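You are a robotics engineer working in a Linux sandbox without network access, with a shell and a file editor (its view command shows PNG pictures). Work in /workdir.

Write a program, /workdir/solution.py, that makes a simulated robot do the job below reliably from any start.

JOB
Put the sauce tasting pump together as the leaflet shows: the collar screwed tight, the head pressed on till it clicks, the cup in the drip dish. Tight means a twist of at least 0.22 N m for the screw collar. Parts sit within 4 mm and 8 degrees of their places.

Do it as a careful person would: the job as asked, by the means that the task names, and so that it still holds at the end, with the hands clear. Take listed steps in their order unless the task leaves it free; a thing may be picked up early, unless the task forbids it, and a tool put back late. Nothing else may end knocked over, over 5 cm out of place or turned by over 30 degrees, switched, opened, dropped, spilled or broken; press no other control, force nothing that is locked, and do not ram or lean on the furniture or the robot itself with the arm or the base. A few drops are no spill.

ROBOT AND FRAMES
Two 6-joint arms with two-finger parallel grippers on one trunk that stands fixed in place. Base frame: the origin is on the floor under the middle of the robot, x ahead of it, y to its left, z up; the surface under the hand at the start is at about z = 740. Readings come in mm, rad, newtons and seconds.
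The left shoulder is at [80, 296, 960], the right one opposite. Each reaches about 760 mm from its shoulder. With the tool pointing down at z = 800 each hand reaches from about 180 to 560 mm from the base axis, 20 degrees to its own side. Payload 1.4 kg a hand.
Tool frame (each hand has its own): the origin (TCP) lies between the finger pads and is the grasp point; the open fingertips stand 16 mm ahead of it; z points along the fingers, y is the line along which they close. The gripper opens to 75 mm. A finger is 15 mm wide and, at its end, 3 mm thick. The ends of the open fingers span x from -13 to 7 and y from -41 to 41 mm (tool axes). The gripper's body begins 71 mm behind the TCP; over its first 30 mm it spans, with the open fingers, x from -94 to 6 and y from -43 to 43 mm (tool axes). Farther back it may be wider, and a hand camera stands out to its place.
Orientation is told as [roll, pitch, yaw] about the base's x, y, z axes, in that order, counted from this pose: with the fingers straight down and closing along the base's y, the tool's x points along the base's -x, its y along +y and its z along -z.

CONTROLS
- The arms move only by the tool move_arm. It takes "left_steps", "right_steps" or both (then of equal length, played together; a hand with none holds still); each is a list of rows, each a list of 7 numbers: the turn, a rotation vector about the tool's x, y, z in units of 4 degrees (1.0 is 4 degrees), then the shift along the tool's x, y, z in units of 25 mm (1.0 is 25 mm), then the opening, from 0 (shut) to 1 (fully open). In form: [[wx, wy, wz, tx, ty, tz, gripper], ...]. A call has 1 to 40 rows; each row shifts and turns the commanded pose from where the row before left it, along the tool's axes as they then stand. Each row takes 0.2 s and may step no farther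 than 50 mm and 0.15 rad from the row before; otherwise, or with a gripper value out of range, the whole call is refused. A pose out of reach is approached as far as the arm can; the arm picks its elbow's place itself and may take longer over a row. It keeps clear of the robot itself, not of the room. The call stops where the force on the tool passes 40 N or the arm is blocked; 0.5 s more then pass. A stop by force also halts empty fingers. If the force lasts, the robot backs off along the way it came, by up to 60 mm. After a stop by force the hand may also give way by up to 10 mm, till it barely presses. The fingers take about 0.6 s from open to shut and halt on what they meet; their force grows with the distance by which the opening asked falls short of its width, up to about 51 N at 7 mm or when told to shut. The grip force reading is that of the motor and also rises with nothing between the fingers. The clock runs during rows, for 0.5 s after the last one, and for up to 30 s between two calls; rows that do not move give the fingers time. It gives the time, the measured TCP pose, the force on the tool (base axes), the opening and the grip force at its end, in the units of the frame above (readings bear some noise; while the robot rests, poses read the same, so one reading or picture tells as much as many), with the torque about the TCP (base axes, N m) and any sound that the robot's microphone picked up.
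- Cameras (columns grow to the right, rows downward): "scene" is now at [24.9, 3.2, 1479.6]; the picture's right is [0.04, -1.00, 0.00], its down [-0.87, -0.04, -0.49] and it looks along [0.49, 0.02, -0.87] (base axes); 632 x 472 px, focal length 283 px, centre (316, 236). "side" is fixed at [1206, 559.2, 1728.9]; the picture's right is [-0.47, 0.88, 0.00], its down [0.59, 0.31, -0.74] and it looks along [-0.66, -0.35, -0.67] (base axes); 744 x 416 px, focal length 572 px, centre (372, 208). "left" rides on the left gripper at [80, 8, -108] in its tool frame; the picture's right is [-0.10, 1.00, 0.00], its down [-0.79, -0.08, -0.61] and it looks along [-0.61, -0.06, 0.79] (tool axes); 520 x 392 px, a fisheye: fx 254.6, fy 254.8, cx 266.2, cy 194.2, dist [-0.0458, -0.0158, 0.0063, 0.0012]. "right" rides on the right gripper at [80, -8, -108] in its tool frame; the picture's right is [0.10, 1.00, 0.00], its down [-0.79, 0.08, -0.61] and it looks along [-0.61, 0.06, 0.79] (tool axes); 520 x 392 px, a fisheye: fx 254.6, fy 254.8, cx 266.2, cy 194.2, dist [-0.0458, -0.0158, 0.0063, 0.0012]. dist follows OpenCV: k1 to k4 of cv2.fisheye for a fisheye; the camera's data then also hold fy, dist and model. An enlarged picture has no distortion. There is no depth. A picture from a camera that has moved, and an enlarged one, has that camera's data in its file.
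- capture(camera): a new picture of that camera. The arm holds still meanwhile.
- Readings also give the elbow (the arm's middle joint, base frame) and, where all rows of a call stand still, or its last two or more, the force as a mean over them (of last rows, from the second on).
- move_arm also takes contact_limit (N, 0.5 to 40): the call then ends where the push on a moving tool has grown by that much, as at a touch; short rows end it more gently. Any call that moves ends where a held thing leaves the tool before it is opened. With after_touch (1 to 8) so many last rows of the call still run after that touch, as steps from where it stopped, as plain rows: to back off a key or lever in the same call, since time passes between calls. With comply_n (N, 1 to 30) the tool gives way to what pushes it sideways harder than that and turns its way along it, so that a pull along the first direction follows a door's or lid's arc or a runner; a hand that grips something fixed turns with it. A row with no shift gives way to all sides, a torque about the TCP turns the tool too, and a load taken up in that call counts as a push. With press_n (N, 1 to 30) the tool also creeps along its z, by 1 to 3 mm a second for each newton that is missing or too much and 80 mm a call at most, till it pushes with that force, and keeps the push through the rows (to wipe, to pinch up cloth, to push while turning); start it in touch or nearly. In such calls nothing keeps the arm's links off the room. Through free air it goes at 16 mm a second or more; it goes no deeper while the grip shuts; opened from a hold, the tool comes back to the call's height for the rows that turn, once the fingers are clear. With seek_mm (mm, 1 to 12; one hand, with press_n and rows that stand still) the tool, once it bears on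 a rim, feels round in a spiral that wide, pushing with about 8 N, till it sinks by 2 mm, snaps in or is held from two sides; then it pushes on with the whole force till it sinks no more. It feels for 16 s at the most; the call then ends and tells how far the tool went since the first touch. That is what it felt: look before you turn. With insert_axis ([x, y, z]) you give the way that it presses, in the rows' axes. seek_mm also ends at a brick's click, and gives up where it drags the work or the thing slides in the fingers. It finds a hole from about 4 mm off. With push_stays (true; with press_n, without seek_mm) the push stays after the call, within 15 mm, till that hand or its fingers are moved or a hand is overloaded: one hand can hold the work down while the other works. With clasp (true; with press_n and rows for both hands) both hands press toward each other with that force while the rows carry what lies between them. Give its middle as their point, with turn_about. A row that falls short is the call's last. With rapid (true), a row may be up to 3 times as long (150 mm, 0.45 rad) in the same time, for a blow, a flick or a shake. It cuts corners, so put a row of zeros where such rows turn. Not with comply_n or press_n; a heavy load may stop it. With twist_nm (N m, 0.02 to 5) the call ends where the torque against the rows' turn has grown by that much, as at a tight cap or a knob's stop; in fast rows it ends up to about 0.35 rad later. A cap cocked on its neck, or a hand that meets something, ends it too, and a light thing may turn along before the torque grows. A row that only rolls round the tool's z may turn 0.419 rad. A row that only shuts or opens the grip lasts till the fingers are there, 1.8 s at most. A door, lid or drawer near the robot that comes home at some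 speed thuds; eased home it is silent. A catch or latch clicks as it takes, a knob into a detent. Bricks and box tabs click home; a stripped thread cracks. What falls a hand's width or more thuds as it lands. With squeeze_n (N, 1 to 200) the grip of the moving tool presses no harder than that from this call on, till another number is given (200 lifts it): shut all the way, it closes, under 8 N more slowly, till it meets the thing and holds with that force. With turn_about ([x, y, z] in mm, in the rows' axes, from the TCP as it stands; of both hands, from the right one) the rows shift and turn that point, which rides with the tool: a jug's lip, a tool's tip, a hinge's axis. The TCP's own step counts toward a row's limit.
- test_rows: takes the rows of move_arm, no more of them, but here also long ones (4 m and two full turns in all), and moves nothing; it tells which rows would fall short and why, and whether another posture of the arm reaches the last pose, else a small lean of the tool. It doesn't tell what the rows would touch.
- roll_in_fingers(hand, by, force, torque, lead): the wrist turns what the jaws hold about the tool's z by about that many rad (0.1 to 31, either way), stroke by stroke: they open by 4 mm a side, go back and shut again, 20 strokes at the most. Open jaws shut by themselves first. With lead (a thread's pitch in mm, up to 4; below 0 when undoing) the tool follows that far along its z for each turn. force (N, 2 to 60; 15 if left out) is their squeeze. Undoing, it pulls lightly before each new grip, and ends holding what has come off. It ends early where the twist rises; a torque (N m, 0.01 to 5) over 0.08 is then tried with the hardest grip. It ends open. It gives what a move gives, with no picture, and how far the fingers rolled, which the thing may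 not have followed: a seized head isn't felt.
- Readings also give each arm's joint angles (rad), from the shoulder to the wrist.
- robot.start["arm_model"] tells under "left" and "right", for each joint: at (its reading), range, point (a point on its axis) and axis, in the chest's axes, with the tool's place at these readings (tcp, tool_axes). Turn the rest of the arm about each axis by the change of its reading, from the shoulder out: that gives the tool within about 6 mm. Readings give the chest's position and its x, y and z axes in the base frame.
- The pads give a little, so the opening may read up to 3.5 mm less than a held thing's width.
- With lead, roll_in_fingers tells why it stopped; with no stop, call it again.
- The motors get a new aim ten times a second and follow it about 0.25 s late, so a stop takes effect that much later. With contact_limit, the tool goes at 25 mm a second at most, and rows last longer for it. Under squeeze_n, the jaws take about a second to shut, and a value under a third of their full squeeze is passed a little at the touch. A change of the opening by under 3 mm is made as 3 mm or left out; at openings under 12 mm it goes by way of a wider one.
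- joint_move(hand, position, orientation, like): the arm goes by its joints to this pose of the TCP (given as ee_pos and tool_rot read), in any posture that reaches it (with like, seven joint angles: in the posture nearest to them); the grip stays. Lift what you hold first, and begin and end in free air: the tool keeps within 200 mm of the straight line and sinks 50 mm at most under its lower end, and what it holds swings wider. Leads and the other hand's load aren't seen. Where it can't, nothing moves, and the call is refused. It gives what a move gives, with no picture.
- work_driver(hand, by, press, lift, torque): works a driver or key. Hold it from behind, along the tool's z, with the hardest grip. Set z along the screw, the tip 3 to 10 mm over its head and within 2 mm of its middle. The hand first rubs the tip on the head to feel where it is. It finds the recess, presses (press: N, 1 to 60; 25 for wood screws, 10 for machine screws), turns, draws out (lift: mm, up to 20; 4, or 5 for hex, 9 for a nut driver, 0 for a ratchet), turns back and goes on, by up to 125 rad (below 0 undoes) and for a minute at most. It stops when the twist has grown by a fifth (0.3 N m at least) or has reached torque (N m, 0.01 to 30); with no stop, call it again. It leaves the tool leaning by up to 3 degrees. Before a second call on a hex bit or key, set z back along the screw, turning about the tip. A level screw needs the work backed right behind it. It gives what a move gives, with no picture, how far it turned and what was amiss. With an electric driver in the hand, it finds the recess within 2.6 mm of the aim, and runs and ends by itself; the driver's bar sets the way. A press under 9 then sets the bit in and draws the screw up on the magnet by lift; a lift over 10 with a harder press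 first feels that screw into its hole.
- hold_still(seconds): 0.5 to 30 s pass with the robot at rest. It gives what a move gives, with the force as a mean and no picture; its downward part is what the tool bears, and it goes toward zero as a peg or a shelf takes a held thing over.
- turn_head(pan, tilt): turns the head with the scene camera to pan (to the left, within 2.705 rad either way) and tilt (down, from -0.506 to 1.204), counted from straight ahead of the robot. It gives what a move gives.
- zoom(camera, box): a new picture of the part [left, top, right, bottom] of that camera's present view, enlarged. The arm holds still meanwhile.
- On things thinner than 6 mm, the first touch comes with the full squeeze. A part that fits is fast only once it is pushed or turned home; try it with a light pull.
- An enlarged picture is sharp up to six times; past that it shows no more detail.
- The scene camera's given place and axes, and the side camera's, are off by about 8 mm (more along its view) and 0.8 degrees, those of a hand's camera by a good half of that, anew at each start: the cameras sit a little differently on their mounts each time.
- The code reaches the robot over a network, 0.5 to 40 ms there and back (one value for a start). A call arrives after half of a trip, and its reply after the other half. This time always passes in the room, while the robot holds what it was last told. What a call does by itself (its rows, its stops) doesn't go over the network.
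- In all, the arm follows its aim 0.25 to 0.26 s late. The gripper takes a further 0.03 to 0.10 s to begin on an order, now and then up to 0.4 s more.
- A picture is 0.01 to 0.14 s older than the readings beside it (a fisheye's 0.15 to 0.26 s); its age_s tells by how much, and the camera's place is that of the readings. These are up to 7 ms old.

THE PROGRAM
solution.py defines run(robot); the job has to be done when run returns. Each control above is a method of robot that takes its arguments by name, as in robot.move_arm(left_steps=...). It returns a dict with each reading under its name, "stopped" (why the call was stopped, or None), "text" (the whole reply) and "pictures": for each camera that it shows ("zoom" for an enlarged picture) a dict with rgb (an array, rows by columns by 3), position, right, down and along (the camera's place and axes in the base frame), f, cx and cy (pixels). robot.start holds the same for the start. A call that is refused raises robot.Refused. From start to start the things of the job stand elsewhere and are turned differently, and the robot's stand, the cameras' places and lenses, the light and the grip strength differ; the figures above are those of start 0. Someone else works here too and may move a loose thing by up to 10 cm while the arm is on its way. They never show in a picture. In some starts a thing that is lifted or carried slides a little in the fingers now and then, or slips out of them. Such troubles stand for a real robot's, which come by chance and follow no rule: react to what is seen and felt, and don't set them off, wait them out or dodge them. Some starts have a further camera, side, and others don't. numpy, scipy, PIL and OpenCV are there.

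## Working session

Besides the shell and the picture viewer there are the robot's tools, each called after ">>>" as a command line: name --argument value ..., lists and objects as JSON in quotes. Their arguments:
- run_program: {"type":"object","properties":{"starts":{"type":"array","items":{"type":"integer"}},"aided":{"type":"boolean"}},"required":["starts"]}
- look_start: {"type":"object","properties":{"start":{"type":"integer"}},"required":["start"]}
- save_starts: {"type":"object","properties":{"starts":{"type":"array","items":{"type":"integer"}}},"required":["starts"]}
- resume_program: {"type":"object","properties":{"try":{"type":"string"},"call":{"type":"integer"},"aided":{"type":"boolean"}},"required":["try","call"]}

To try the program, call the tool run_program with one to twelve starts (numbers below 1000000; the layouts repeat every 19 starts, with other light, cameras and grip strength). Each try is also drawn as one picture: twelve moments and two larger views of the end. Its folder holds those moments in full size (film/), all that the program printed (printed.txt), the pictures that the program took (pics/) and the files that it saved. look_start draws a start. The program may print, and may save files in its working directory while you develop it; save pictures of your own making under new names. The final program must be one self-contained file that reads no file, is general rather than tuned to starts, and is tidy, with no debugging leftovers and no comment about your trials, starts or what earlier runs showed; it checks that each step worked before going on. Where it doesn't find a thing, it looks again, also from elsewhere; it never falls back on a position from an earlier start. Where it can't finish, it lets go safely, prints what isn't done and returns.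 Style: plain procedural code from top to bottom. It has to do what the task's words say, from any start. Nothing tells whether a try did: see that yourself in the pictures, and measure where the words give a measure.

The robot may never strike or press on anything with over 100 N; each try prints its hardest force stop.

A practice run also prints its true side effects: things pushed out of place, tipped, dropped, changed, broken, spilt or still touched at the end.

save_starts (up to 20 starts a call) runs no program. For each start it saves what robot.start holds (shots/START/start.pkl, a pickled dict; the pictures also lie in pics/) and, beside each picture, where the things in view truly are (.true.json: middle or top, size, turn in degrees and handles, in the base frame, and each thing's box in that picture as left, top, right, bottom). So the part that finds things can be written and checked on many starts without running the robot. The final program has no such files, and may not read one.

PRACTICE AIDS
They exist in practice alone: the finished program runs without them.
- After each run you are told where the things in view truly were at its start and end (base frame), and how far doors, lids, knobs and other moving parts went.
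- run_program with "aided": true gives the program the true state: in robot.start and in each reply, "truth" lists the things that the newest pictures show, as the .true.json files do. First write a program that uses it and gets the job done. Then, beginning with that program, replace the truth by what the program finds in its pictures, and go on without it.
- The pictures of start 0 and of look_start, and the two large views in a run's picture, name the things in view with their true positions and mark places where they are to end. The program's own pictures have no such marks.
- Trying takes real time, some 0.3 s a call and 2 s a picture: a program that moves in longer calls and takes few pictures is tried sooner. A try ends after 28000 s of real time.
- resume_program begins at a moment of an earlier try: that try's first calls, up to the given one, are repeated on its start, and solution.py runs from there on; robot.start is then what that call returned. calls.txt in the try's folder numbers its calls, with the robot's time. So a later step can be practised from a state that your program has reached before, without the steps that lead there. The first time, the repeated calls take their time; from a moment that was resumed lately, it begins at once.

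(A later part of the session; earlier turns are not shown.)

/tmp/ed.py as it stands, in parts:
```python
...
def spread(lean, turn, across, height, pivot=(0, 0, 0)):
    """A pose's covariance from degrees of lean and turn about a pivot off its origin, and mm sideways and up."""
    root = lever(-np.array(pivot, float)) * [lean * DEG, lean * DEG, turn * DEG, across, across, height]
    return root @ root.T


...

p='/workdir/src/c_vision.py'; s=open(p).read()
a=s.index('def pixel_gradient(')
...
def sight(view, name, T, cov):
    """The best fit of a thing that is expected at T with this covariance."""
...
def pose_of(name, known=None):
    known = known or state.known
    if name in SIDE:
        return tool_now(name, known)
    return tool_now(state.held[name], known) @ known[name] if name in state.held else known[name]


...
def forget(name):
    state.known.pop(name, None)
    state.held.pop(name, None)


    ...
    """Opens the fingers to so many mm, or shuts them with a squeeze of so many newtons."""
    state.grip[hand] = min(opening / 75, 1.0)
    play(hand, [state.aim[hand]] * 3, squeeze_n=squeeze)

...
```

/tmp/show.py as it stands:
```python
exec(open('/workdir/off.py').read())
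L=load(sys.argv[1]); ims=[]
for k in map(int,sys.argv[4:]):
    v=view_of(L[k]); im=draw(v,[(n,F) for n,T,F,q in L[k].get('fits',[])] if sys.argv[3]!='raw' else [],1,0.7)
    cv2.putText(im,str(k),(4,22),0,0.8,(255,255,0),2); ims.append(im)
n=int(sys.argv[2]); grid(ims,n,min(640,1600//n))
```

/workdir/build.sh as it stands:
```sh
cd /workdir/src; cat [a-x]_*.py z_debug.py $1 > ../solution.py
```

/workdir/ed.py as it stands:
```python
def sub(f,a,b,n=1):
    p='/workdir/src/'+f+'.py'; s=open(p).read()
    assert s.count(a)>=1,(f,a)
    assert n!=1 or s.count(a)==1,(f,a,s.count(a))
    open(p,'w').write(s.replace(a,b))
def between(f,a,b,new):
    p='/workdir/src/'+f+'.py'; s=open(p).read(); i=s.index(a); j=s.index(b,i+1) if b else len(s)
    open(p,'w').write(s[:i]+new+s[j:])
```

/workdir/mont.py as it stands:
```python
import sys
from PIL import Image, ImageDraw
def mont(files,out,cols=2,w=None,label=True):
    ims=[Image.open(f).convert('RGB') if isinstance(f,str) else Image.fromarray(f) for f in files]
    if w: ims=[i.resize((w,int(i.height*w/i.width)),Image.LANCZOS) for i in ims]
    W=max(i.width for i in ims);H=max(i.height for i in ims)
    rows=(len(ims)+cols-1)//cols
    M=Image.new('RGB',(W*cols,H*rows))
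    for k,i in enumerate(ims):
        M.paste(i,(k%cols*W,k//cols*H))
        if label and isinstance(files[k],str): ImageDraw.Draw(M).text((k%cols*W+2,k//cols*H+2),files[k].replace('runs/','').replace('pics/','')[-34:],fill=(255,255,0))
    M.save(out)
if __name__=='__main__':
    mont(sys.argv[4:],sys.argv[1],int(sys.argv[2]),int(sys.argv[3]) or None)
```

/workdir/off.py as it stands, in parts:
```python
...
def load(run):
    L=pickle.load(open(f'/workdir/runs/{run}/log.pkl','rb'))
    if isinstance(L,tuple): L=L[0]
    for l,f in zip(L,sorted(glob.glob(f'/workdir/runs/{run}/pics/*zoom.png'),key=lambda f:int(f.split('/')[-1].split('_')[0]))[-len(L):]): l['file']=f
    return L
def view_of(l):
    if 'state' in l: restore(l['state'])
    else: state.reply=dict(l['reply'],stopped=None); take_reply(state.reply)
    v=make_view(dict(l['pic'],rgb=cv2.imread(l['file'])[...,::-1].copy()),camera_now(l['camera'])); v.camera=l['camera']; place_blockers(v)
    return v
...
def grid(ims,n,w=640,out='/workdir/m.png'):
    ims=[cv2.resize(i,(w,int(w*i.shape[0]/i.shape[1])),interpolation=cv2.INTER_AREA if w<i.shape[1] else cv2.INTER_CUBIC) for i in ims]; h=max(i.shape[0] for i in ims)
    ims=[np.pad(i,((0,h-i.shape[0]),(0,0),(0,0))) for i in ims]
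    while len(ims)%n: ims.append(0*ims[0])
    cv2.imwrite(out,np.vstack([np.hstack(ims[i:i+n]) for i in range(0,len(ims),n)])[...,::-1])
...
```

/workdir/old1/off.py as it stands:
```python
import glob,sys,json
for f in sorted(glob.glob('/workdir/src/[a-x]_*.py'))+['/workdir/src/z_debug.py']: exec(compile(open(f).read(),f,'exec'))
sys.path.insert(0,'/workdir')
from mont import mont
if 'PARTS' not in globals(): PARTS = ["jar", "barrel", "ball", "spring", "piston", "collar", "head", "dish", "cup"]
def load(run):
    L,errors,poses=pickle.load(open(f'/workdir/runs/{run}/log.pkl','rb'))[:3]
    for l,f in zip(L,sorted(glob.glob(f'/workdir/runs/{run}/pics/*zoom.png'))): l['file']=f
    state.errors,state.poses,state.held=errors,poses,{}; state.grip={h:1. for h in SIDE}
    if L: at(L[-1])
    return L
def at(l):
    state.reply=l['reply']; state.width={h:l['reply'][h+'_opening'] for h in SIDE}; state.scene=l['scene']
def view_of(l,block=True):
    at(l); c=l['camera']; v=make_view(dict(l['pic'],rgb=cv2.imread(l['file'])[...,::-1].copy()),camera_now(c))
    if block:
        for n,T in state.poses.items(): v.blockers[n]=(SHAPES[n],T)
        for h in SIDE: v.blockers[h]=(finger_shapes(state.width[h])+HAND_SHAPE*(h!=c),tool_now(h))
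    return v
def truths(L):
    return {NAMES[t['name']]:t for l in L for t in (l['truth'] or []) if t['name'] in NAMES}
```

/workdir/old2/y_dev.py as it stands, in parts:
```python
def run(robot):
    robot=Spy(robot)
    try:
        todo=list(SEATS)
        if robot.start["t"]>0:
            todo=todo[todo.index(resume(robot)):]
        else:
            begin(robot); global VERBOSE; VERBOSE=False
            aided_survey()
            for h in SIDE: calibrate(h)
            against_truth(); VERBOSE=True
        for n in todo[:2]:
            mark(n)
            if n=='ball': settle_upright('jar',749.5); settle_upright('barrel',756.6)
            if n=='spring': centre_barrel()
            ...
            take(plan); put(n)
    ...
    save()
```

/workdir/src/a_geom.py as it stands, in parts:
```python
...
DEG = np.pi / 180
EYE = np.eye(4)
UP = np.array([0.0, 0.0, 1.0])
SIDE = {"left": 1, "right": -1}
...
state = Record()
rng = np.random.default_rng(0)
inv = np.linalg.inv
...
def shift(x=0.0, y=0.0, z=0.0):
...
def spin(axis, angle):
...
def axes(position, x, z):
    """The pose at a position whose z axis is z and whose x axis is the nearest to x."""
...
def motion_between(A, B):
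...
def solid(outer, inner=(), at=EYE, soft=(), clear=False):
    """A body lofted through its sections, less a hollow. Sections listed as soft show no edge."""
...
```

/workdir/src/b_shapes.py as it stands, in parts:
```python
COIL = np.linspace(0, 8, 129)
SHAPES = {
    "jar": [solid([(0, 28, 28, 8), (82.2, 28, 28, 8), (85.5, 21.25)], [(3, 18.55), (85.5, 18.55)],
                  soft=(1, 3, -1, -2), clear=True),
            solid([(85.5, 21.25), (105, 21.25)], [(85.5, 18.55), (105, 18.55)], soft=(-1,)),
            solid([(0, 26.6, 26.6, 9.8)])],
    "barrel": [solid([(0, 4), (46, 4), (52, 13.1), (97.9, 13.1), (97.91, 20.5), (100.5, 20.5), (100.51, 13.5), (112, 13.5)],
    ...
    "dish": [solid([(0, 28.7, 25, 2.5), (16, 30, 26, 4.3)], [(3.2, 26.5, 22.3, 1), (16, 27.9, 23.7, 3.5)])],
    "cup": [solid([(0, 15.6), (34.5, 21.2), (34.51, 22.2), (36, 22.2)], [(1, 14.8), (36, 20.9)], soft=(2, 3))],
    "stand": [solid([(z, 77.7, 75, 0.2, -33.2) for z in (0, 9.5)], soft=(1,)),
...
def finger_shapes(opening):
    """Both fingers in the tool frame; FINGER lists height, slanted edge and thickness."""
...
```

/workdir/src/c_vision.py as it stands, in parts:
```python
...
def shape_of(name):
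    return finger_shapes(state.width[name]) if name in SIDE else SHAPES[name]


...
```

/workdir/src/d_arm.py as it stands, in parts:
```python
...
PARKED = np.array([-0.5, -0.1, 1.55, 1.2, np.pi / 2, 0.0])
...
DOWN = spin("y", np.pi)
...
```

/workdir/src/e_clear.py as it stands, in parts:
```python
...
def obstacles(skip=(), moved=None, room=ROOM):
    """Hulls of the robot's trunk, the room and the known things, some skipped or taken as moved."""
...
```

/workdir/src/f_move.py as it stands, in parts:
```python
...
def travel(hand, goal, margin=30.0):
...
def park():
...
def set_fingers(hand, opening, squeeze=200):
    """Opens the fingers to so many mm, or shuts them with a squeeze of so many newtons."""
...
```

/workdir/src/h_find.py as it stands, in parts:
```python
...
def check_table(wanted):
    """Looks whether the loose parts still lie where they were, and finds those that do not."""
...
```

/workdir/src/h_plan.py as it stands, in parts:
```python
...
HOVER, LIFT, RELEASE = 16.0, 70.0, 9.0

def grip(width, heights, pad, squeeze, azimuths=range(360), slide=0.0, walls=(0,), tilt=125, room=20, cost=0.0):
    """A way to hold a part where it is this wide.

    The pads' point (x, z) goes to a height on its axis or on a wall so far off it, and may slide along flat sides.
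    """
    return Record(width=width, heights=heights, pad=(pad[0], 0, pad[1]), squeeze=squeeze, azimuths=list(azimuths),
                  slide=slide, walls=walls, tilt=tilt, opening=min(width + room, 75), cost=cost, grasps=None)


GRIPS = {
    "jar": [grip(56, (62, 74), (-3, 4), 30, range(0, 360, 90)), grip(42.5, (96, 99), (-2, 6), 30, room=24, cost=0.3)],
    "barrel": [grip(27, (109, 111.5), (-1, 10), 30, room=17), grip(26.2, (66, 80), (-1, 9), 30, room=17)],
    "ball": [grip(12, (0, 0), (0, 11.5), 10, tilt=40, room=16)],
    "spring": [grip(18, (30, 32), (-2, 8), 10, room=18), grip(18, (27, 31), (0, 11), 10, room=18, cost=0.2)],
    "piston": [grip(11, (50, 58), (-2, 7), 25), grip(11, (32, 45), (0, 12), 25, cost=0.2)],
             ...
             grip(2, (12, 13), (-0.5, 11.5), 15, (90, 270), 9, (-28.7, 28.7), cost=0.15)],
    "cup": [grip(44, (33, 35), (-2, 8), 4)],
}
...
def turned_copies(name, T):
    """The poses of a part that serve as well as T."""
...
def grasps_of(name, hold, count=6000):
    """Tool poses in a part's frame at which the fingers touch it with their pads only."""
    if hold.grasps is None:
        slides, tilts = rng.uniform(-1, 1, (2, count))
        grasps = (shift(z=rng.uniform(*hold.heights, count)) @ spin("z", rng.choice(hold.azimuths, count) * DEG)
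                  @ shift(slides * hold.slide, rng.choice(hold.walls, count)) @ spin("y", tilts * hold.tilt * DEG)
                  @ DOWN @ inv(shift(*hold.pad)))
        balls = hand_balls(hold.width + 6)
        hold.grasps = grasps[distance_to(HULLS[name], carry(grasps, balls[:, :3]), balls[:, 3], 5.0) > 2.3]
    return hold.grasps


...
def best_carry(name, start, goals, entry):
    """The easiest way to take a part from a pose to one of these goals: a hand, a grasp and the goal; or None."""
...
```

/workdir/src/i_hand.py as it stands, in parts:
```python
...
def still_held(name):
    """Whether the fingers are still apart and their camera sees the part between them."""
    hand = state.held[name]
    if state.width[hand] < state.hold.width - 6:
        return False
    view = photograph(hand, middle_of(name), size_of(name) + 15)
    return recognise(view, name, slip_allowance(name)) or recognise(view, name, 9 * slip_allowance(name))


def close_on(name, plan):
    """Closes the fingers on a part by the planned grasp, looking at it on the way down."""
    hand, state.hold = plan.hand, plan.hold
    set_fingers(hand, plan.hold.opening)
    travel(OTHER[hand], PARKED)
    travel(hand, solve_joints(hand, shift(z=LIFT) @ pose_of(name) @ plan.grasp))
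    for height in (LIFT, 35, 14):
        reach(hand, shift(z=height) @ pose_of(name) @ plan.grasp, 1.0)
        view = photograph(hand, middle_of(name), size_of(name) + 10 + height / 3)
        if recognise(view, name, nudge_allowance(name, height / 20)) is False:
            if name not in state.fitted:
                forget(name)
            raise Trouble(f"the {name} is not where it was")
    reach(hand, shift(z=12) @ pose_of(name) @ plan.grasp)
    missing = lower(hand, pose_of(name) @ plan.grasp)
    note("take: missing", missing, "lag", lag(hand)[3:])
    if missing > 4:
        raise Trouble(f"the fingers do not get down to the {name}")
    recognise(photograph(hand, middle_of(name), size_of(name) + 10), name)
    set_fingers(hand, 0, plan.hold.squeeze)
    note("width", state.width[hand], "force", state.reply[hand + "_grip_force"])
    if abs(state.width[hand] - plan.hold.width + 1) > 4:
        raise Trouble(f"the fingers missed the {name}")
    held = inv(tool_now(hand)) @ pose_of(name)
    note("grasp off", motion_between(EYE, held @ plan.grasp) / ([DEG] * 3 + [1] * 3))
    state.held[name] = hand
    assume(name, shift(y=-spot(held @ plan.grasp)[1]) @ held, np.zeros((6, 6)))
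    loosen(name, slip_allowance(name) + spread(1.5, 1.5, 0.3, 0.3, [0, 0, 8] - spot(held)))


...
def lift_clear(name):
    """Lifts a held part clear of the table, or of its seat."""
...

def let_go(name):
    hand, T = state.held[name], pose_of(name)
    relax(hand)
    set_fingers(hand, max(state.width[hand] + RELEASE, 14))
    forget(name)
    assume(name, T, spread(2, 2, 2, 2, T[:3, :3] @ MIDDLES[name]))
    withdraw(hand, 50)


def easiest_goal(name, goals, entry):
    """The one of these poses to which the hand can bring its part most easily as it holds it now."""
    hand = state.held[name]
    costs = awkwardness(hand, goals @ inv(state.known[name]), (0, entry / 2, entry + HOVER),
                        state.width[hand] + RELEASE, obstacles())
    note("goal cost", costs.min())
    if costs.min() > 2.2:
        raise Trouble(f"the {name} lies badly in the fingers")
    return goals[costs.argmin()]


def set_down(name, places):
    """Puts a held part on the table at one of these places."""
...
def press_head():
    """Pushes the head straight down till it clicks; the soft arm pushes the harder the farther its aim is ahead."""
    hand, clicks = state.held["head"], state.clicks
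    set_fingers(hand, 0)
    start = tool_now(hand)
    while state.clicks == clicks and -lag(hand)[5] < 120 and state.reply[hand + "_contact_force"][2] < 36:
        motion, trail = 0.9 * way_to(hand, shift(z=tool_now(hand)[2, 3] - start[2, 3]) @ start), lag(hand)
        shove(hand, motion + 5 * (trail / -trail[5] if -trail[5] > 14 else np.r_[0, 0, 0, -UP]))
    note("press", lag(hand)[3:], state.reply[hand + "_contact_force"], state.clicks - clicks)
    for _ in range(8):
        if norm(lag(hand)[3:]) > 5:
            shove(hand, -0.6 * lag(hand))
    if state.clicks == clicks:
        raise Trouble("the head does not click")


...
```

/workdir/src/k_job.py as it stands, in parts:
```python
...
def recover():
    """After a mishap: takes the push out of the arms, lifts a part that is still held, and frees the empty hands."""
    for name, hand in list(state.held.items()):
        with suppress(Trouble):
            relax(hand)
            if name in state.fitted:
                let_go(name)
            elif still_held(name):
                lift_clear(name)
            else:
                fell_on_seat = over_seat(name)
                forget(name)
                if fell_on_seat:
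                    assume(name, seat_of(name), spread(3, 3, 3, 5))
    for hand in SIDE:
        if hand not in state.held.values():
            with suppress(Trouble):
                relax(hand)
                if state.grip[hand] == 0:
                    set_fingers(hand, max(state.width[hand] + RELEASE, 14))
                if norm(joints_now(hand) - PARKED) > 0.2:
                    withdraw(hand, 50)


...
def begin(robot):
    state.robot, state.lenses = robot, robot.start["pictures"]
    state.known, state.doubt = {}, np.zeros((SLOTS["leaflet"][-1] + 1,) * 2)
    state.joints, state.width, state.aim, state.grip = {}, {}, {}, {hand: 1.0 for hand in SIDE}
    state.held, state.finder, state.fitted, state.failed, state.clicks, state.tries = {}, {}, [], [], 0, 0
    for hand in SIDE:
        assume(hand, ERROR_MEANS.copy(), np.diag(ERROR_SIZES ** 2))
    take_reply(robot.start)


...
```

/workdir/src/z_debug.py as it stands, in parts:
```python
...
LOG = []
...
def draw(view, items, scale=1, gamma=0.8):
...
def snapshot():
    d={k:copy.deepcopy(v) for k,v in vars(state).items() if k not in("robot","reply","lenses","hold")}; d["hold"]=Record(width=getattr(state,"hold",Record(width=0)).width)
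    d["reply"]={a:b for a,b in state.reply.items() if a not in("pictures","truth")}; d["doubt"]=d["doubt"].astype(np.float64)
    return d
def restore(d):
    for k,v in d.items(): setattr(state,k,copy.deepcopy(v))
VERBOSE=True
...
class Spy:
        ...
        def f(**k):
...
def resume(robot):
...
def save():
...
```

```bash
cd /workdir; cat > /tmp/e.py <<'E'
import sys; sys.path.insert(0,'/workdir')
from ed import *
sub('h_plan','''def grip(width, heights, pad, squeeze, azimuths=range(360), slide=0.0, walls=(0,), tilt=125, room=20, cost=0.0):
    """A way to hold a part where it is this wide.

    The pads' point (x, z) goes to a height on its axis or on a wall so far off it, and may slide along flat sides.
    """
    return Record(width=width, heights=heights, pad=(pad[0], 0, pad[1]), squeeze=squeeze, azimuths=list(azimuths),
                  slide=slide, walls=walls, tilt=tilt, opening=min(width + room, 75), cost=cost, grasps=None)
''','''def grip(width, heights, pad, squeeze, azimuths=range(360), slide=0.0, walls=(0,), slope=0.0, give=0.0, tilt=125,
         room=20, cost=0.0):
    """A way to hold a part where it is this wide, and may give by so much.

    The pads' point (x, z) goes to a height on its axis or on a wall so far off it, and may slide along flat sides.
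    """
    return Record(width=width, heights=heights, pad=(pad[0], 0, pad[1]), squeeze=squeeze, azimuths=list(azimuths),
                  slide=slide, walls=walls, slope=slope * DEG, give=give, tilt=tilt, opening=min(width + room, 75),
                  cost=cost, grasps=None)
''')
sub('h_plan','''        slides, tilts = rng.uniform(-1, 1, (2, count))
''','''        (slides, tilts), walls = rng.uniform(-1, 1, (2, count)), rng.choice(hold.walls, count)
''')
sub('h_plan','''                  @ shift(slides * hold.slide, rng.choice(hold.walls, count)) @ spin("y", tilts * hold.tilt * DEG)
                  @ DOWN @ inv(shift(*hold.pad)))''','''                  @ shift(slides * hold.slide, walls) @ spin("x", -hold.slope * np.sign(walls))
                  @ spin("y", tilts * hold.tilt * DEG) @ DOWN @ inv(shift(*hold.pad)))''')
sub('i_hand','state.hold.width - 6:','state.hold.width - state.hold.give - 6:')
sub('i_hand','''    if abs(state.width[hand] - plan.hold.width + 1) > 4:''','''    if not -5 - plan.hold.give < state.width[hand] - plan.hold.width < 3:''')
sub('z_debug','d["hold"]=Record(width=getattr(state,"hold",Record(width=0)).width)','d["hold"]=Record(**{**vars(getattr(state,"hold",Record())),"grasps":None})')
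E
python /tmp/e.py; cat > src/y_cup.py <<'E'
def run(robot):
    robot=Spy(robot); resume(robot); name="cup"; base=drawbacks
    globals()["drawbacks"]=lambda name,hand,start,grasps: np.abs(np.degrees(np.arccos(-(start@grasps)[:,2,2]))-55)/20
    for label,g in (("top 8",grip(44,(33,35),(-2,8),8,give=20)),("low 4",grip(39,(21,23),(-2,9),4,give=20,room=22)),("low 8",grip(39,(21,23),(-2,9),8,give=20,room=22)),("low 15",grip(39,(21,23),(-2,9),15,give=20,room=22)),
                    ("wall",grip(2,(31,33),(-0.5,11.5),12,walls=(-20.3,20.3),slope=9,room=16))):
        try:
            if g.width<40 and g.width>5:
                g.width=46; grasps_of(name,g); g.width=39
            GRIPS["cup"]=[g]; check_table(name); start=pose_of(name)
            plan=best_carry(name,start,turned_copies(name,start),15)
            if not plan: print(label,"no plan",len(g.grasps)); continue
            close_on(name,plan); hand=plan.hand; w=[(state.width[hand],state.reply[hand+"_grip_force"])]
            lift_clear(name); w.append((state.width[hand],state.reply[hand+"_grip_force"])); ok=still_held(name); n0=len(LOG)-1; h0=state.known[name]
            travel(hand,PARKED); w.append((state.width[hand],state.reply[hand+"_grip_force"])); ok2=still_held(name)
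            print(label,hand,round(np.degrees(np.arccos(-(start@plan.grasp)[2,2]))),w,ok,ok2,"pic",n0,len(LOG)-1,"q",[round(l["fits"][-1][3],2) for l in LOG[-2:]],"slip",motion_between(h0,state.known[name])/([DEG]*3+[1]*3),"vs plan",motion_between(EYE,state.known[name]@plan.grasp)/([DEG]*3+[1]*3))
            set_down(name,turned_copies(name,start))
        except Trouble as t: print(label,"TROUBLE",t); recover()
        save()
    park(); save()
E
sh build.sh y_cup.py
```

```text
(no output)
```

>>> resume_program --try "027_start4" --call 1425 --aided true

```text
start 4: the program ran to its end; ended at 1667 s after 225 calls; force stops 0; side effects: pump cup broken; picture: runs/029_start4/film.png
truly, at the start (base frame, mm): square pump jar middle [392.0, -282.0, 792.0], turned -96.0 degrees; pump barrel middle [456.0, 363.0, 753.0], turned -52.0 degrees; valve ball middle [312.0, 212.0, 754.0], turned -180.0 degrees; pump spring middle [299.0, -50.0, 758.0], turned -125.0 degrees; pump piston middle [351.0, 282.0, 773.0], turned -75.0 degrees; drip dish middle [533.0, -527.0, 748.0], turned -105.0 degrees; tasting cup middle [392.0, -476.0, 758.0], turned 7.0 degrees; screw collar middle [304.0, -111.0, 754.0], turned -90.0 degrees; pump head middle [343.0, 96.0, 764.0], turned 63.0 degrees; drying board middle [385.0, 123.0, 767.0], turned -91.0 degrees; pump stand middle [458.0, -100.0, 760.0], turned -90.0 degrees; pump leaflet middle [662.0, 113.0, 873.0], turned -91.0 degrees
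truly, at the end (base frame, mm): square pump jar middle [490.0, -100.0, 802.0], turned -91.0 degrees; pump barrel middle [490.0, -100.0, 813.0], turned 113.0 degrees; valve ball middle [490.0, -100.0, 815.0], turned 73.0 degrees; pump spring middle [489.0, -99.0, 832.0], turned -150.0 degrees; pump piston middle [489.0, -100.0, 883.0], turned -124.0 degrees; drip dish middle [418.0, -101.0, 758.0], turned -90.0 degrees; tasting cup middle [387.0, -472.0, 758.0], turned -3.0 degrees; screw collar middle [490.0, -100.0, 858.0], turned -41.0 degrees; pump head middle [461.0, -99.0, 920.0], turned -91.0 degrees
top 8 right 55 [(35.4, 7.9), (35.4, 8.6), (35.0, 7.1)] True True pic 6 7 q [np.float64(0.46), np.float64(0.42)] slip [-0.46  1.32  1.62 -0.47  1.16  0.53] vs plan [-0.33  3.42  2.69 -2.08 -2.73  3.62]
low 4 right 50 [(36.4, 4.9), (36.4, 4.8), (36.4, 4.9)] True True pic 16 17 q [np.float64(0.55), np.float64(0.55)] slip [-0.03  0.49  0.14 -0.07  0.02  0.35] vs plan [ 0.06  2.18  1.28 -4.81 -1.47  3.69]
low 8 right 50 [(34.0, 1.2), (33.7, 9.5), (33.7, 9.1)] True True pic 26 27 q [np.float64(0.47), np.float64(0.51)] slip [ 0.02  0.39  0.21  0.13 -0.11  0.09] vs plan [ 0.16  3.69  3.   -0.88 -3.46  2.27]
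low 15 right 49 [(35.0, 10.1), (35.0, 9.7), (33.0, 10.9)] True True pic 36 37 q [np.float64(0.49), np.float64(0.45)] slip [-0.6  -0.29  2.38 -0.99  1.16 -1.65] vs plan [ 0.14 -2.98 -0.02 -0.55 -1.37 -2.5 ]
wall no plan 0
```

```bash
cd /workdir; python /tmp/show.py 029_start4 4 raw 5 6 9 15 16 19 25 26 29 35 36 39; grep -vE "^      #" runs/029_start4/out.txt | cut -c1-150 | head -40
```

```text
resumed /workdir/runs/027_start4/marks.pkl 12 the cup in the dish
    take: missing -0.6 lag [ 2.51 -1.26 -2.98]
    width 35.4 force 7.9
    grasp off [ 0.29  0.65  0.19  1.63  0.09 -1.01]
    goal cost 0.71
    take: missing -2.17 lag [ 2.12  0.12 -3.1 ]
    width 36.4 force 4.9
    grasp off [-0.28  0.26 -0.2  -1.51  0.89 -0.05]
    goal cost 0.27
    take: missing 0.48 lag [ 0.46 -0.13 -4.54]
    width 34.0 force 1.2
    grasp off [-0.05  0.53 -0.14  0.65  0.85 -0.79]
   !! 1573 move_arm None ['heard: crack']
    goal cost 0.67
    take: missing 0.09 lag [ 0.97  1.   -4.23]
    width 35.0 force 10.1
    grasp off [-0.08  0.58 -0.15  1.28  0.78 -0.5 ]
    goal cost 0.14
```

View /workdir/m.png

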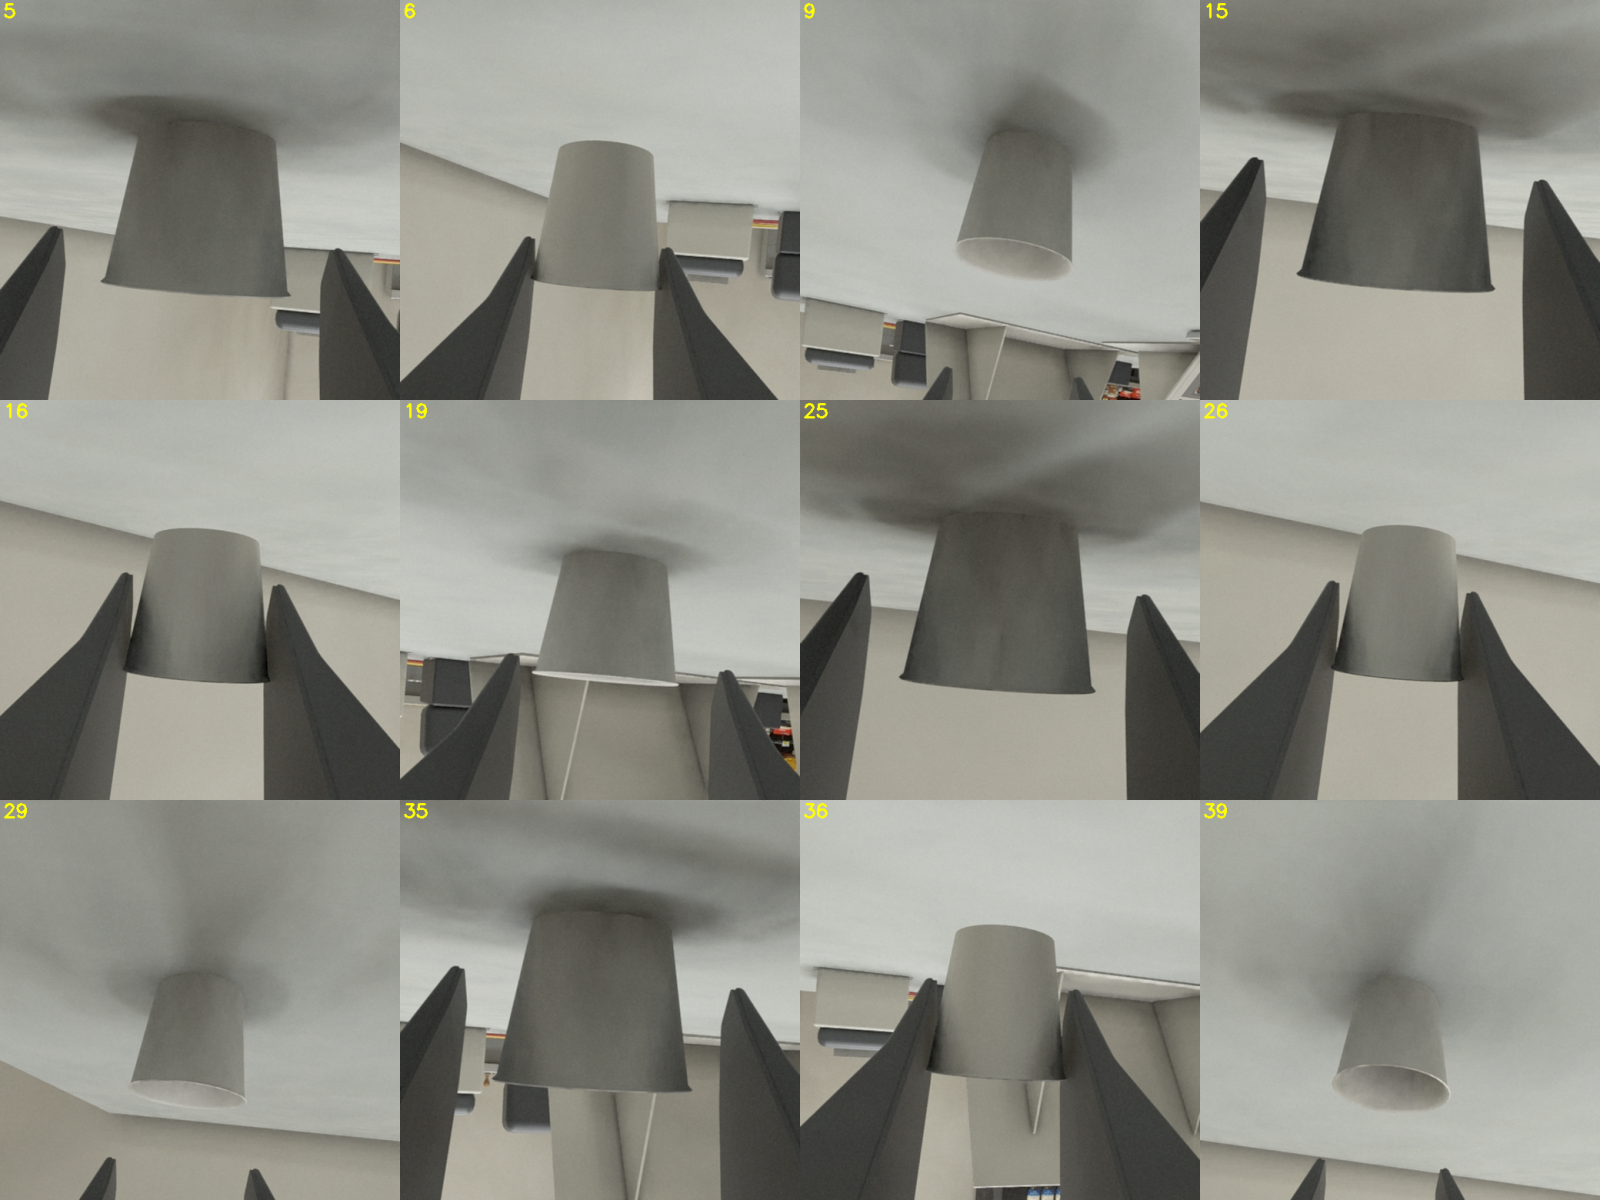

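```bash
cd /workdir; cat > /tmp/e.py <<'E'
import sys; sys.path.insert(0,'/workdir')
from ed import *
sub('b_shapes','''COIL = np.linspace(0, 8, 129)
''','''def cup_shape(narrowing=1.0, bulge=1.0, at=EYE):
    """The thin cup, which turns oval in a grip."""
    outer, inner = ([(z, r * narrowing, r * bulge, r * narrowing) for z, r in rows]
                    for rows in (((0, 15.6), (34.5, 21.2), (34.51, 22.2), (36, 22.2)), ((1, 14.8), (36, 20.9))))
    return [solid(outer, inner, at, soft=(2, 3))]


COIL = np.linspace(0, 8, 129)
''')
sub('b_shapes','''[solid([(0, 15.6), (34.5, 21.2), (34.51, 22.2), (36, 22.2)], [(1, 14.8), (36, 20.9)], soft=(2, 3))]''','cup_shape()')
E
python /tmp/e.py; cat > /tmp/a.py <<'E'
exec(open('/workdir/off.py').read())
ims=[]
for run,ks in (('027_start4',(270,271,279)),('029_start4',(6,16,17,26))):
  L=load(run)
  for k in ks:
    v=view_of(L[k]); n,T,F,q=L[k]['fits'][0]; y=state.known['cup'][1,:3]; at=spin('z',np.arctan2(y[1],y[0])); R=[]
    for s in np.arange(.74,1,.02):
      for g in (.95,1,1.04,1.08,1.12,1.16):
        SHAPES['cup']=cup_shape(s,max(g,s),at); f=sight(v,'cup',T,spread(2,2,2,2)); R.append((f.quality,s,g,f.T))
    R.sort(key=lambda r:-r[0]); print(k,state.width[v.camera],round(state.width[v.camera]/44.4,2),round(q,2),[np.round(r[:3],2).tolist() for r in R[:4]],(motion_between(T,R[0][3])[3:]).round(1))
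    SHAPES['cup']=cup_shape(R[0][1],R[0][2],at); ims.append(draw(v,[('cup',R[0][3])]))
grid(ims[:4],4,400)
E
python /tmp/a.py
```

```text
270 39.1 0.88 0.41 [[0.56, 0.86, 0.95], [0.54, 0.88, 0.95], [0.53, 0.88, 1.04], [0.52, 0.88, 1.0]] [-0.  -0.9 -0.1]
271 38.8 0.87 0.4 [[0.57, 0.88, 0.95], [0.53, 0.88, 1.0], [0.53, 0.9, 1.04], [0.52, 0.9, 1.0]] [-1.6 -0.5 -0. ]
279 39.1 0.88 0.61 [[0.87, 0.92, 0.95], [0.82, 0.92, 1.0], [0.75, 0.92, 1.08], [0.73, 0.9, 1.08]] [ 2.3 -2.3  0.2]
6 35.4 0.8 0.46 [[0.72, 0.82, 0.95], [0.7, 0.82, 1.0], [0.7, 0.82, 1.04], [0.67, 0.82, 1.08]] [ 2.8 -0.9  0.8]
16 36.4 0.82 0.55 [[0.74, 0.9, 0.95], [0.72, 0.9, 1.08], [0.7, 0.9, 1.04], [0.7, 0.86, 0.95]] [ 2.3 -2.2  0.4]
17 36.4 0.82 0.55 [[0.75, 0.9, 1.04], [0.74, 0.9, 0.95], [0.72, 0.9, 1.0], [0.72, 0.9, 1.08]] [ 1.8  0.6 -0.5]
26 33.7 0.76 0.47 [[0.68, 0.78, 0.95], [0.67, 0.78, 1.04], [0.67, 0.78, 1.0], [0.63, 0.76, 1.12]] [ 1.3 -1.4 -0.5]
```

View /workdir/m.png

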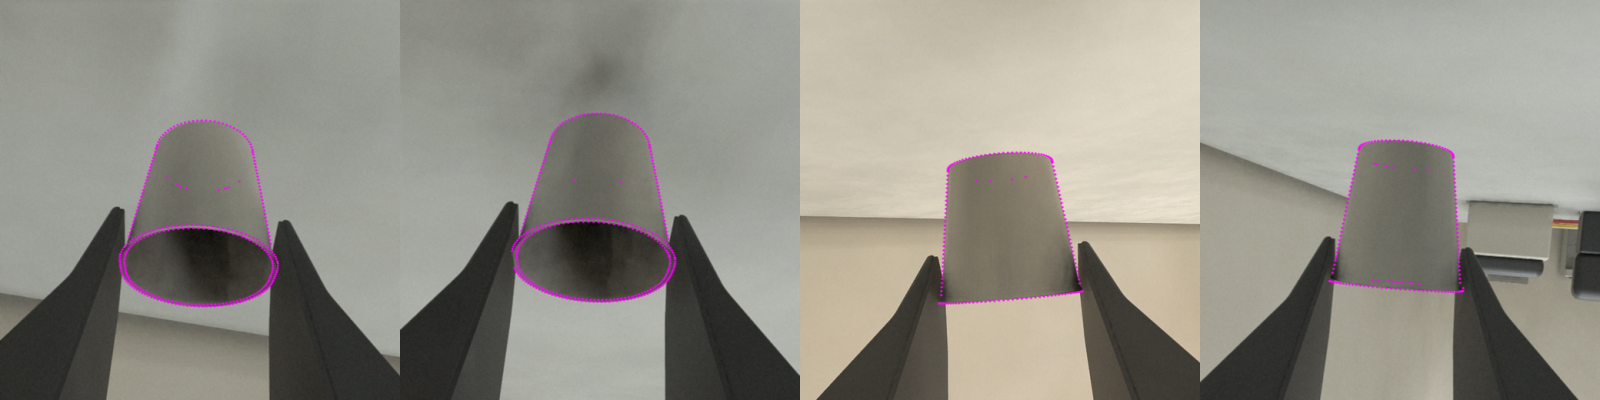

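```bash
cd /workdir; cat > /tmp/e.py <<'E'
import sys; sys.path.insert(0,'/workdir')
from ed import *
between('b_shapes','def cup_shape','COIL =','''def cup_shape(narrowing=1.0, at=EYE):
    """The thin cup, which turns oval in a grip."""
    outer, inner = ([(z, r * narrowing, r, r * narrowing) for z, r in rows]
                    for rows in (((0, 15.6), (34.5, 21.2), (34.51, 22.2), (36, 22.2)), ((1, 14.8), (36, 20.9))))
    return [solid(outer, inner, at, soft=(2, 3))]


''')
sub('c_vision','''    return finger_shapes(state.width[name]) if name in SIDE else SHAPES[name]
''','''    if name == "cup" and name in state.held:
        return cup_shape(0.9, axes(0, state.known[name][1, :3], UP))
    return finger_shapes(state.width[name]) if name in SIDE else SHAPES[name]
''')
between('h_plan','def grip(','GRIPS =','''def grip(width, heights, pad, squeeze, azimuths=range(360), slide=0.0, walls=(0,), stop=0.0, tilt=125, room=20, cost=0.0):
    """A way to hold a part where it is this wide; on a soft part the fingers stop at a set opening.

    The pads' point (x, z) goes to a height on its axis or on a wall so far off it, and may slide along flat sides.
    """
    return Record(width=width, heights=heights, pad=(pad[0], 0, pad[1]), squeeze=squeeze, azimuths=list(azimuths),
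                  slide=slide, walls=walls, stop=stop, least=stop - 2 if stop else width - 5, tilt=tilt,
                  opening=min(width + room, 75), cost=cost, grasps=None)


''')
sub('h_plan','''        (slides, tilts), walls = rng.uniform(-1, 1, (2, count)), rng.choice(hold.walls, count)
''','''        slides, tilts = rng.uniform(-1, 1, (2, count))
''')
sub('h_plan','''                  @ shift(slides * hold.slide, walls) @ spin("x", -hold.slope * np.sign(walls))
                  @ spin("y", tilts * hold.tilt * DEG) @ DOWN @ inv(shift(*hold.pad)))''','''                  @ shift(slides * hold.slide, rng.choice(hold.walls, count)) @ spin("y", tilts * hold.tilt * DEG)
                  @ DOWN @ inv(shift(*hold.pad)))''')
sub('h_plan','grip(44, (33, 35), (-2, 8), 4)','grip(44, (32, 35), (-2, 7), 4, stop=37.5)')
sub('i_hand','state.hold.width - state.hold.give - 6:','state.hold.least - 1:')
sub('i_hand','''    if not -5 - plan.hold.give < state.width[hand] - plan.hold.width < 3:''','''    if not plan.hold.least < state.width[hand] < plan.hold.width + 3:''')
sub('i_hand','set_fingers(hand, 0, plan.hold.squeeze)','set_fingers(hand, plan.hold.stop, plan.hold.squeeze)')
sub('i_hand','''    set_fingers(hand, max(state.width[hand] + RELEASE, 14))
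    forget(name)''','''    loosen_grip(hand)
    forget(name)''')
sub('i_hand','''def let_go(name):''','''def loosen_grip(hand):
    set_fingers(hand, max(state.width[hand] + RELEASE, state.hold.width + RELEASE - 1, 14))


def let_go(name):''')
sub('k_job','''                if state.grip[hand] == 0:
                    set_fingers(hand, max(state.width[hand] + RELEASE, 14))''','''                if state.squeezing[hand]:
                    loosen_grip(hand)''')
sub('f_move','''    state.grip[hand] = min(opening / 75, 1.0)
''','''    state.grip[hand], state.squeezing[hand] = min(opening / 75, 1.0), squeeze < 200
''')
sub('i_hand','''    set_fingers(hand, 0)
''','''    set_fingers(hand, 0, 199)
''')
sub('k_job','''    state.held, state.finder''','''    state.squeezing = {hand: False for hand in SIDE}
    state.held, state.finder''')
sub('i_hand','''state.width[hand] + RELEASE, obstacles())''','''state.hold.width + RELEASE, obstacles())''')
sub('z_debug','''    for k,v in d.items(): setattr''','''    state.squeezing={h:False for h in SIDE}
    for k,v in d.items(): setattr''')
E
python /tmp/e.py; sh build.sh y_dev.py
```

```text
(no output)
```

>>> resume_program --try "027_start4" --call 1425 --aided true

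```text
start 4: the program ran to its end; ended at 1563 s after 120 calls; force stops 0; side effects: none; picture: runs/030_start4/film.png
truly, at the start (base frame, mm): square pump jar middle [392.0, -282.0, 792.0], turned -96.0 degrees; pump barrel middle [456.0, 363.0, 753.0], turned -52.0 degrees; valve ball middle [312.0, 212.0, 754.0], turned -180.0 degrees; pump spring middle [299.0, -50.0, 758.0], turned -125.0 degrees; pump piston middle [351.0, 282.0, 773.0], turned -75.0 degrees; drip dish middle [533.0, -527.0, 748.0], turned -105.0 degrees; tasting cup middle [392.0, -476.0, 758.0], turned 7.0 degrees; screw collar middle [304.0, -111.0, 754.0], turned -90.0 degrees; pump head middle [343.0, 96.0, 764.0], turned 63.0 degrees; drying board middle [385.0, 123.0, 767.0], turned -91.0 degrees; pump stand middle [458.0, -100.0, 760.0], turned -90.0 degrees; pump leaflet middle [662.0, 113.0, 873.0], turned -91.0 degrees
truly, at the end (base frame, mm): square pump jar middle [490.0, -100.0, 802.0], turned -91.0 degrees; pump barrel middle [490.0, -100.0, 813.0], turned 113.0 degrees; pump piston middle [489.0, -100.0, 883.0], turned -124.0 degrees; drip dish middle [418.0, -101.0, 758.0], turned -90.0 degrees; tasting cup middle [416.0, -101.0, 772.0], turned 99.0 degrees; screw collar middle [490.0, -100.0, 858.0], turned -41.0 degrees; pump head middle [461.0, -99.0, 920.0], turned -91.0 degrees
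ALL DONE
calls 1545 pics 20 real 65 cpu 9
```

```bash
cd /workdir; cut -c1-140 runs/030_start4/out.txt
```

```text
resumed /workdir/runs/027_start4/marks.pkl 12 the cup in the dish
== 12 the cup in the dish at call 1425 t 1439
    plan right True 1.02 44 54.89
      #2 r cup q0.56 sh1.00 s1 d[-0.4 -0.2  0.7][-2.7 -1.5  0.6]
      #3 r cup q0.60 sh1.00 s1 d[-0.2 -0.1 -0.1][-0.5 -1.3 -0. ]
      #4 r cup q0.72 sh1.00 s1 d[-0.3 -0.1  2.3][-0.5  1.  -0.5]
    take: missing 0.0 lag [ 2.65 -1.54 -3.14]
      #5 r cup q0.57 sh1.00 s1 d[-0.1  0.2 -0.8][-0.2 -1.4 -0.6]
    width 38.8 force 4.4
    grasp off [ 0.31  0.42  0.52  2.55 -0.17 -0.92]
      #6 r cup q0.72 sh0.95 s2 d[ 0.2  0.  -0.1][ 4.2 -1.2  0.8]
    goal cost 0.37
      #7 r cup q0.64 sh0.95 s1 d[-2.   0.5 -0.5][ 0.3  1.  -0.6]
      #8 r dish q0.47 sh0.92 s2 d[-0.1 -0.   0. ][-0.9  1.2  1.1]
      #8 r cup q0.57 sh0.95 s0 d[ 1.1 -0.7  0.1][0.  0.3 0.3]
      #9 l dish q0.78 sh0.79 s1 d[-0.   0.2 -0.2][-0.2 -1.5  1.1]
      #9 l cup q0.73 sh0.72 s1 d[-0.3  0.4 -1. ][-0.4 -1.4 -0.2]
    off [-0.82  0.37  0.26 -0.79  1.14 -0.44]
      #10 r dish q0.47 sh0.77 s1 d[ 0.  -0.1  0.1][0.6 0.7 0.9]
      #10 r cup q0.59 sh0.95 s0 d[0.1 0.  0.1][ 0.1  0.4 -0. ]
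      #11 l dish q0.69 sh0.65 s0 d[0.  0.1 0.1][ 0.3 -0.2 -0. ]
      #11 l cup q0.73 sh0.72 s0 d[ 0.1  0.1 -1.3][-0.   0.3  0.3]
    off [-0.21 -0.3   0.92  0.02  0.08  0.65]
    fit: lag [ 1.88 -2.96 -7.18]
      #12 r dish q0.57 sh0.71 s1 d[-0.  -0.   0.2][-0.3  0.8  1.1]
      #12 r cup q0.64 sh0.61 s0 d[-0.3  0.1 -0. ][-0.2 -0.5  0.6]
      #13 l dish q0.68 sh0.61 s0 d[ 0.1  0.1 -0. ][ 0.5 -0.2 -0.1]
      #13 l cup q0.76 sh0.70 s1 d[-0.4  0.8 -0.8][-0.3  0.2 -0.3]
    fit: off [-0.36  0.34 -0.35  1.35  0.7   0.62]
      #14 l dish q0.65 sh0.71 s0 d[ 0.   0.  -0.1][-0.3 -1.   0.5]
      #14 l cup q0.69 sh0.94 s3 d[ 0.  -0.7 -0.1][-5.2  0.3  1.5]
      #15 r dish q0.68 sh0.77 s1 d[ 0.  -0.   0.1][0.3 1.5 0.4]
      #15 r cup q0.62 sh0.95 s2 d[ 0.2 -0.6  0. ][ 1.4 -1.7 -0.9]
    in seat [-0.81  0.3  -0.28 -0.98  1.04  0.22]
    truth {'dish': ([418.0, -101.0, 758.0], 0, -90.0), 'cup': ([416.0, -101.0, 772.0], 0, 99.0)}
== 13 the spout over the cup at call 1529 t 1538
      #16 l piston q0.62 sh0.20 s1 d[ 0.  -0.1  0.2][1.9 1.7 0.2]
      #16 l head q0.84 sh1.00 s1 d[0.3 0.3 0.5][-1.2  1.9 -1.4]
      #17 r piston q0.68 sh0.21 s0 d[ 0. -0. -0.][ 0.2 -0.3  0. ]
      #17 r head q0.82 sh1.00 s2 d[ 0.2  0.  -0.5][ 0.5 -1.7  0.5]
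    misplaced head [0.   0.   0.46 0.   0.   0.  ]
    truth {'piston': ([489.0, -100.0, 883.0], 0, -124.0), 'head': ([461.0, -99.0, 920.0], 1, -91.0)}
== 14 the cup in the middle of the dish at call 1536 t 1547
      #18 l dish q0.68 sh0.70 s1 d[0.2 0.1 0. ][-0.9 -1.1 -0.4]
      #18 l cup q0.76 sh0.94 s1 d[-0.1 -0.2 -0.1][-1.3  0.8  0.9]
      #19 r dish q0.73 sh0.80 s1 d[-0.  -0.1 -0.1][ 1.8 -0.4 -0.1]
      #19 r cup q0.59 sh0.95 s0 d[0.2 0.  0. ][-0.2 -0.2  0.2]
    misplaced cup [ 0.    0.    0.    1.76  0.51 -0.  ]
    truth {'dish': ([418.0, -101.0, 758.0], 0, -90.0), 'cup': ([416.0, -101.0, 772.0], 0, 99.0)}
== 99 end at call 1545 t 1563
```

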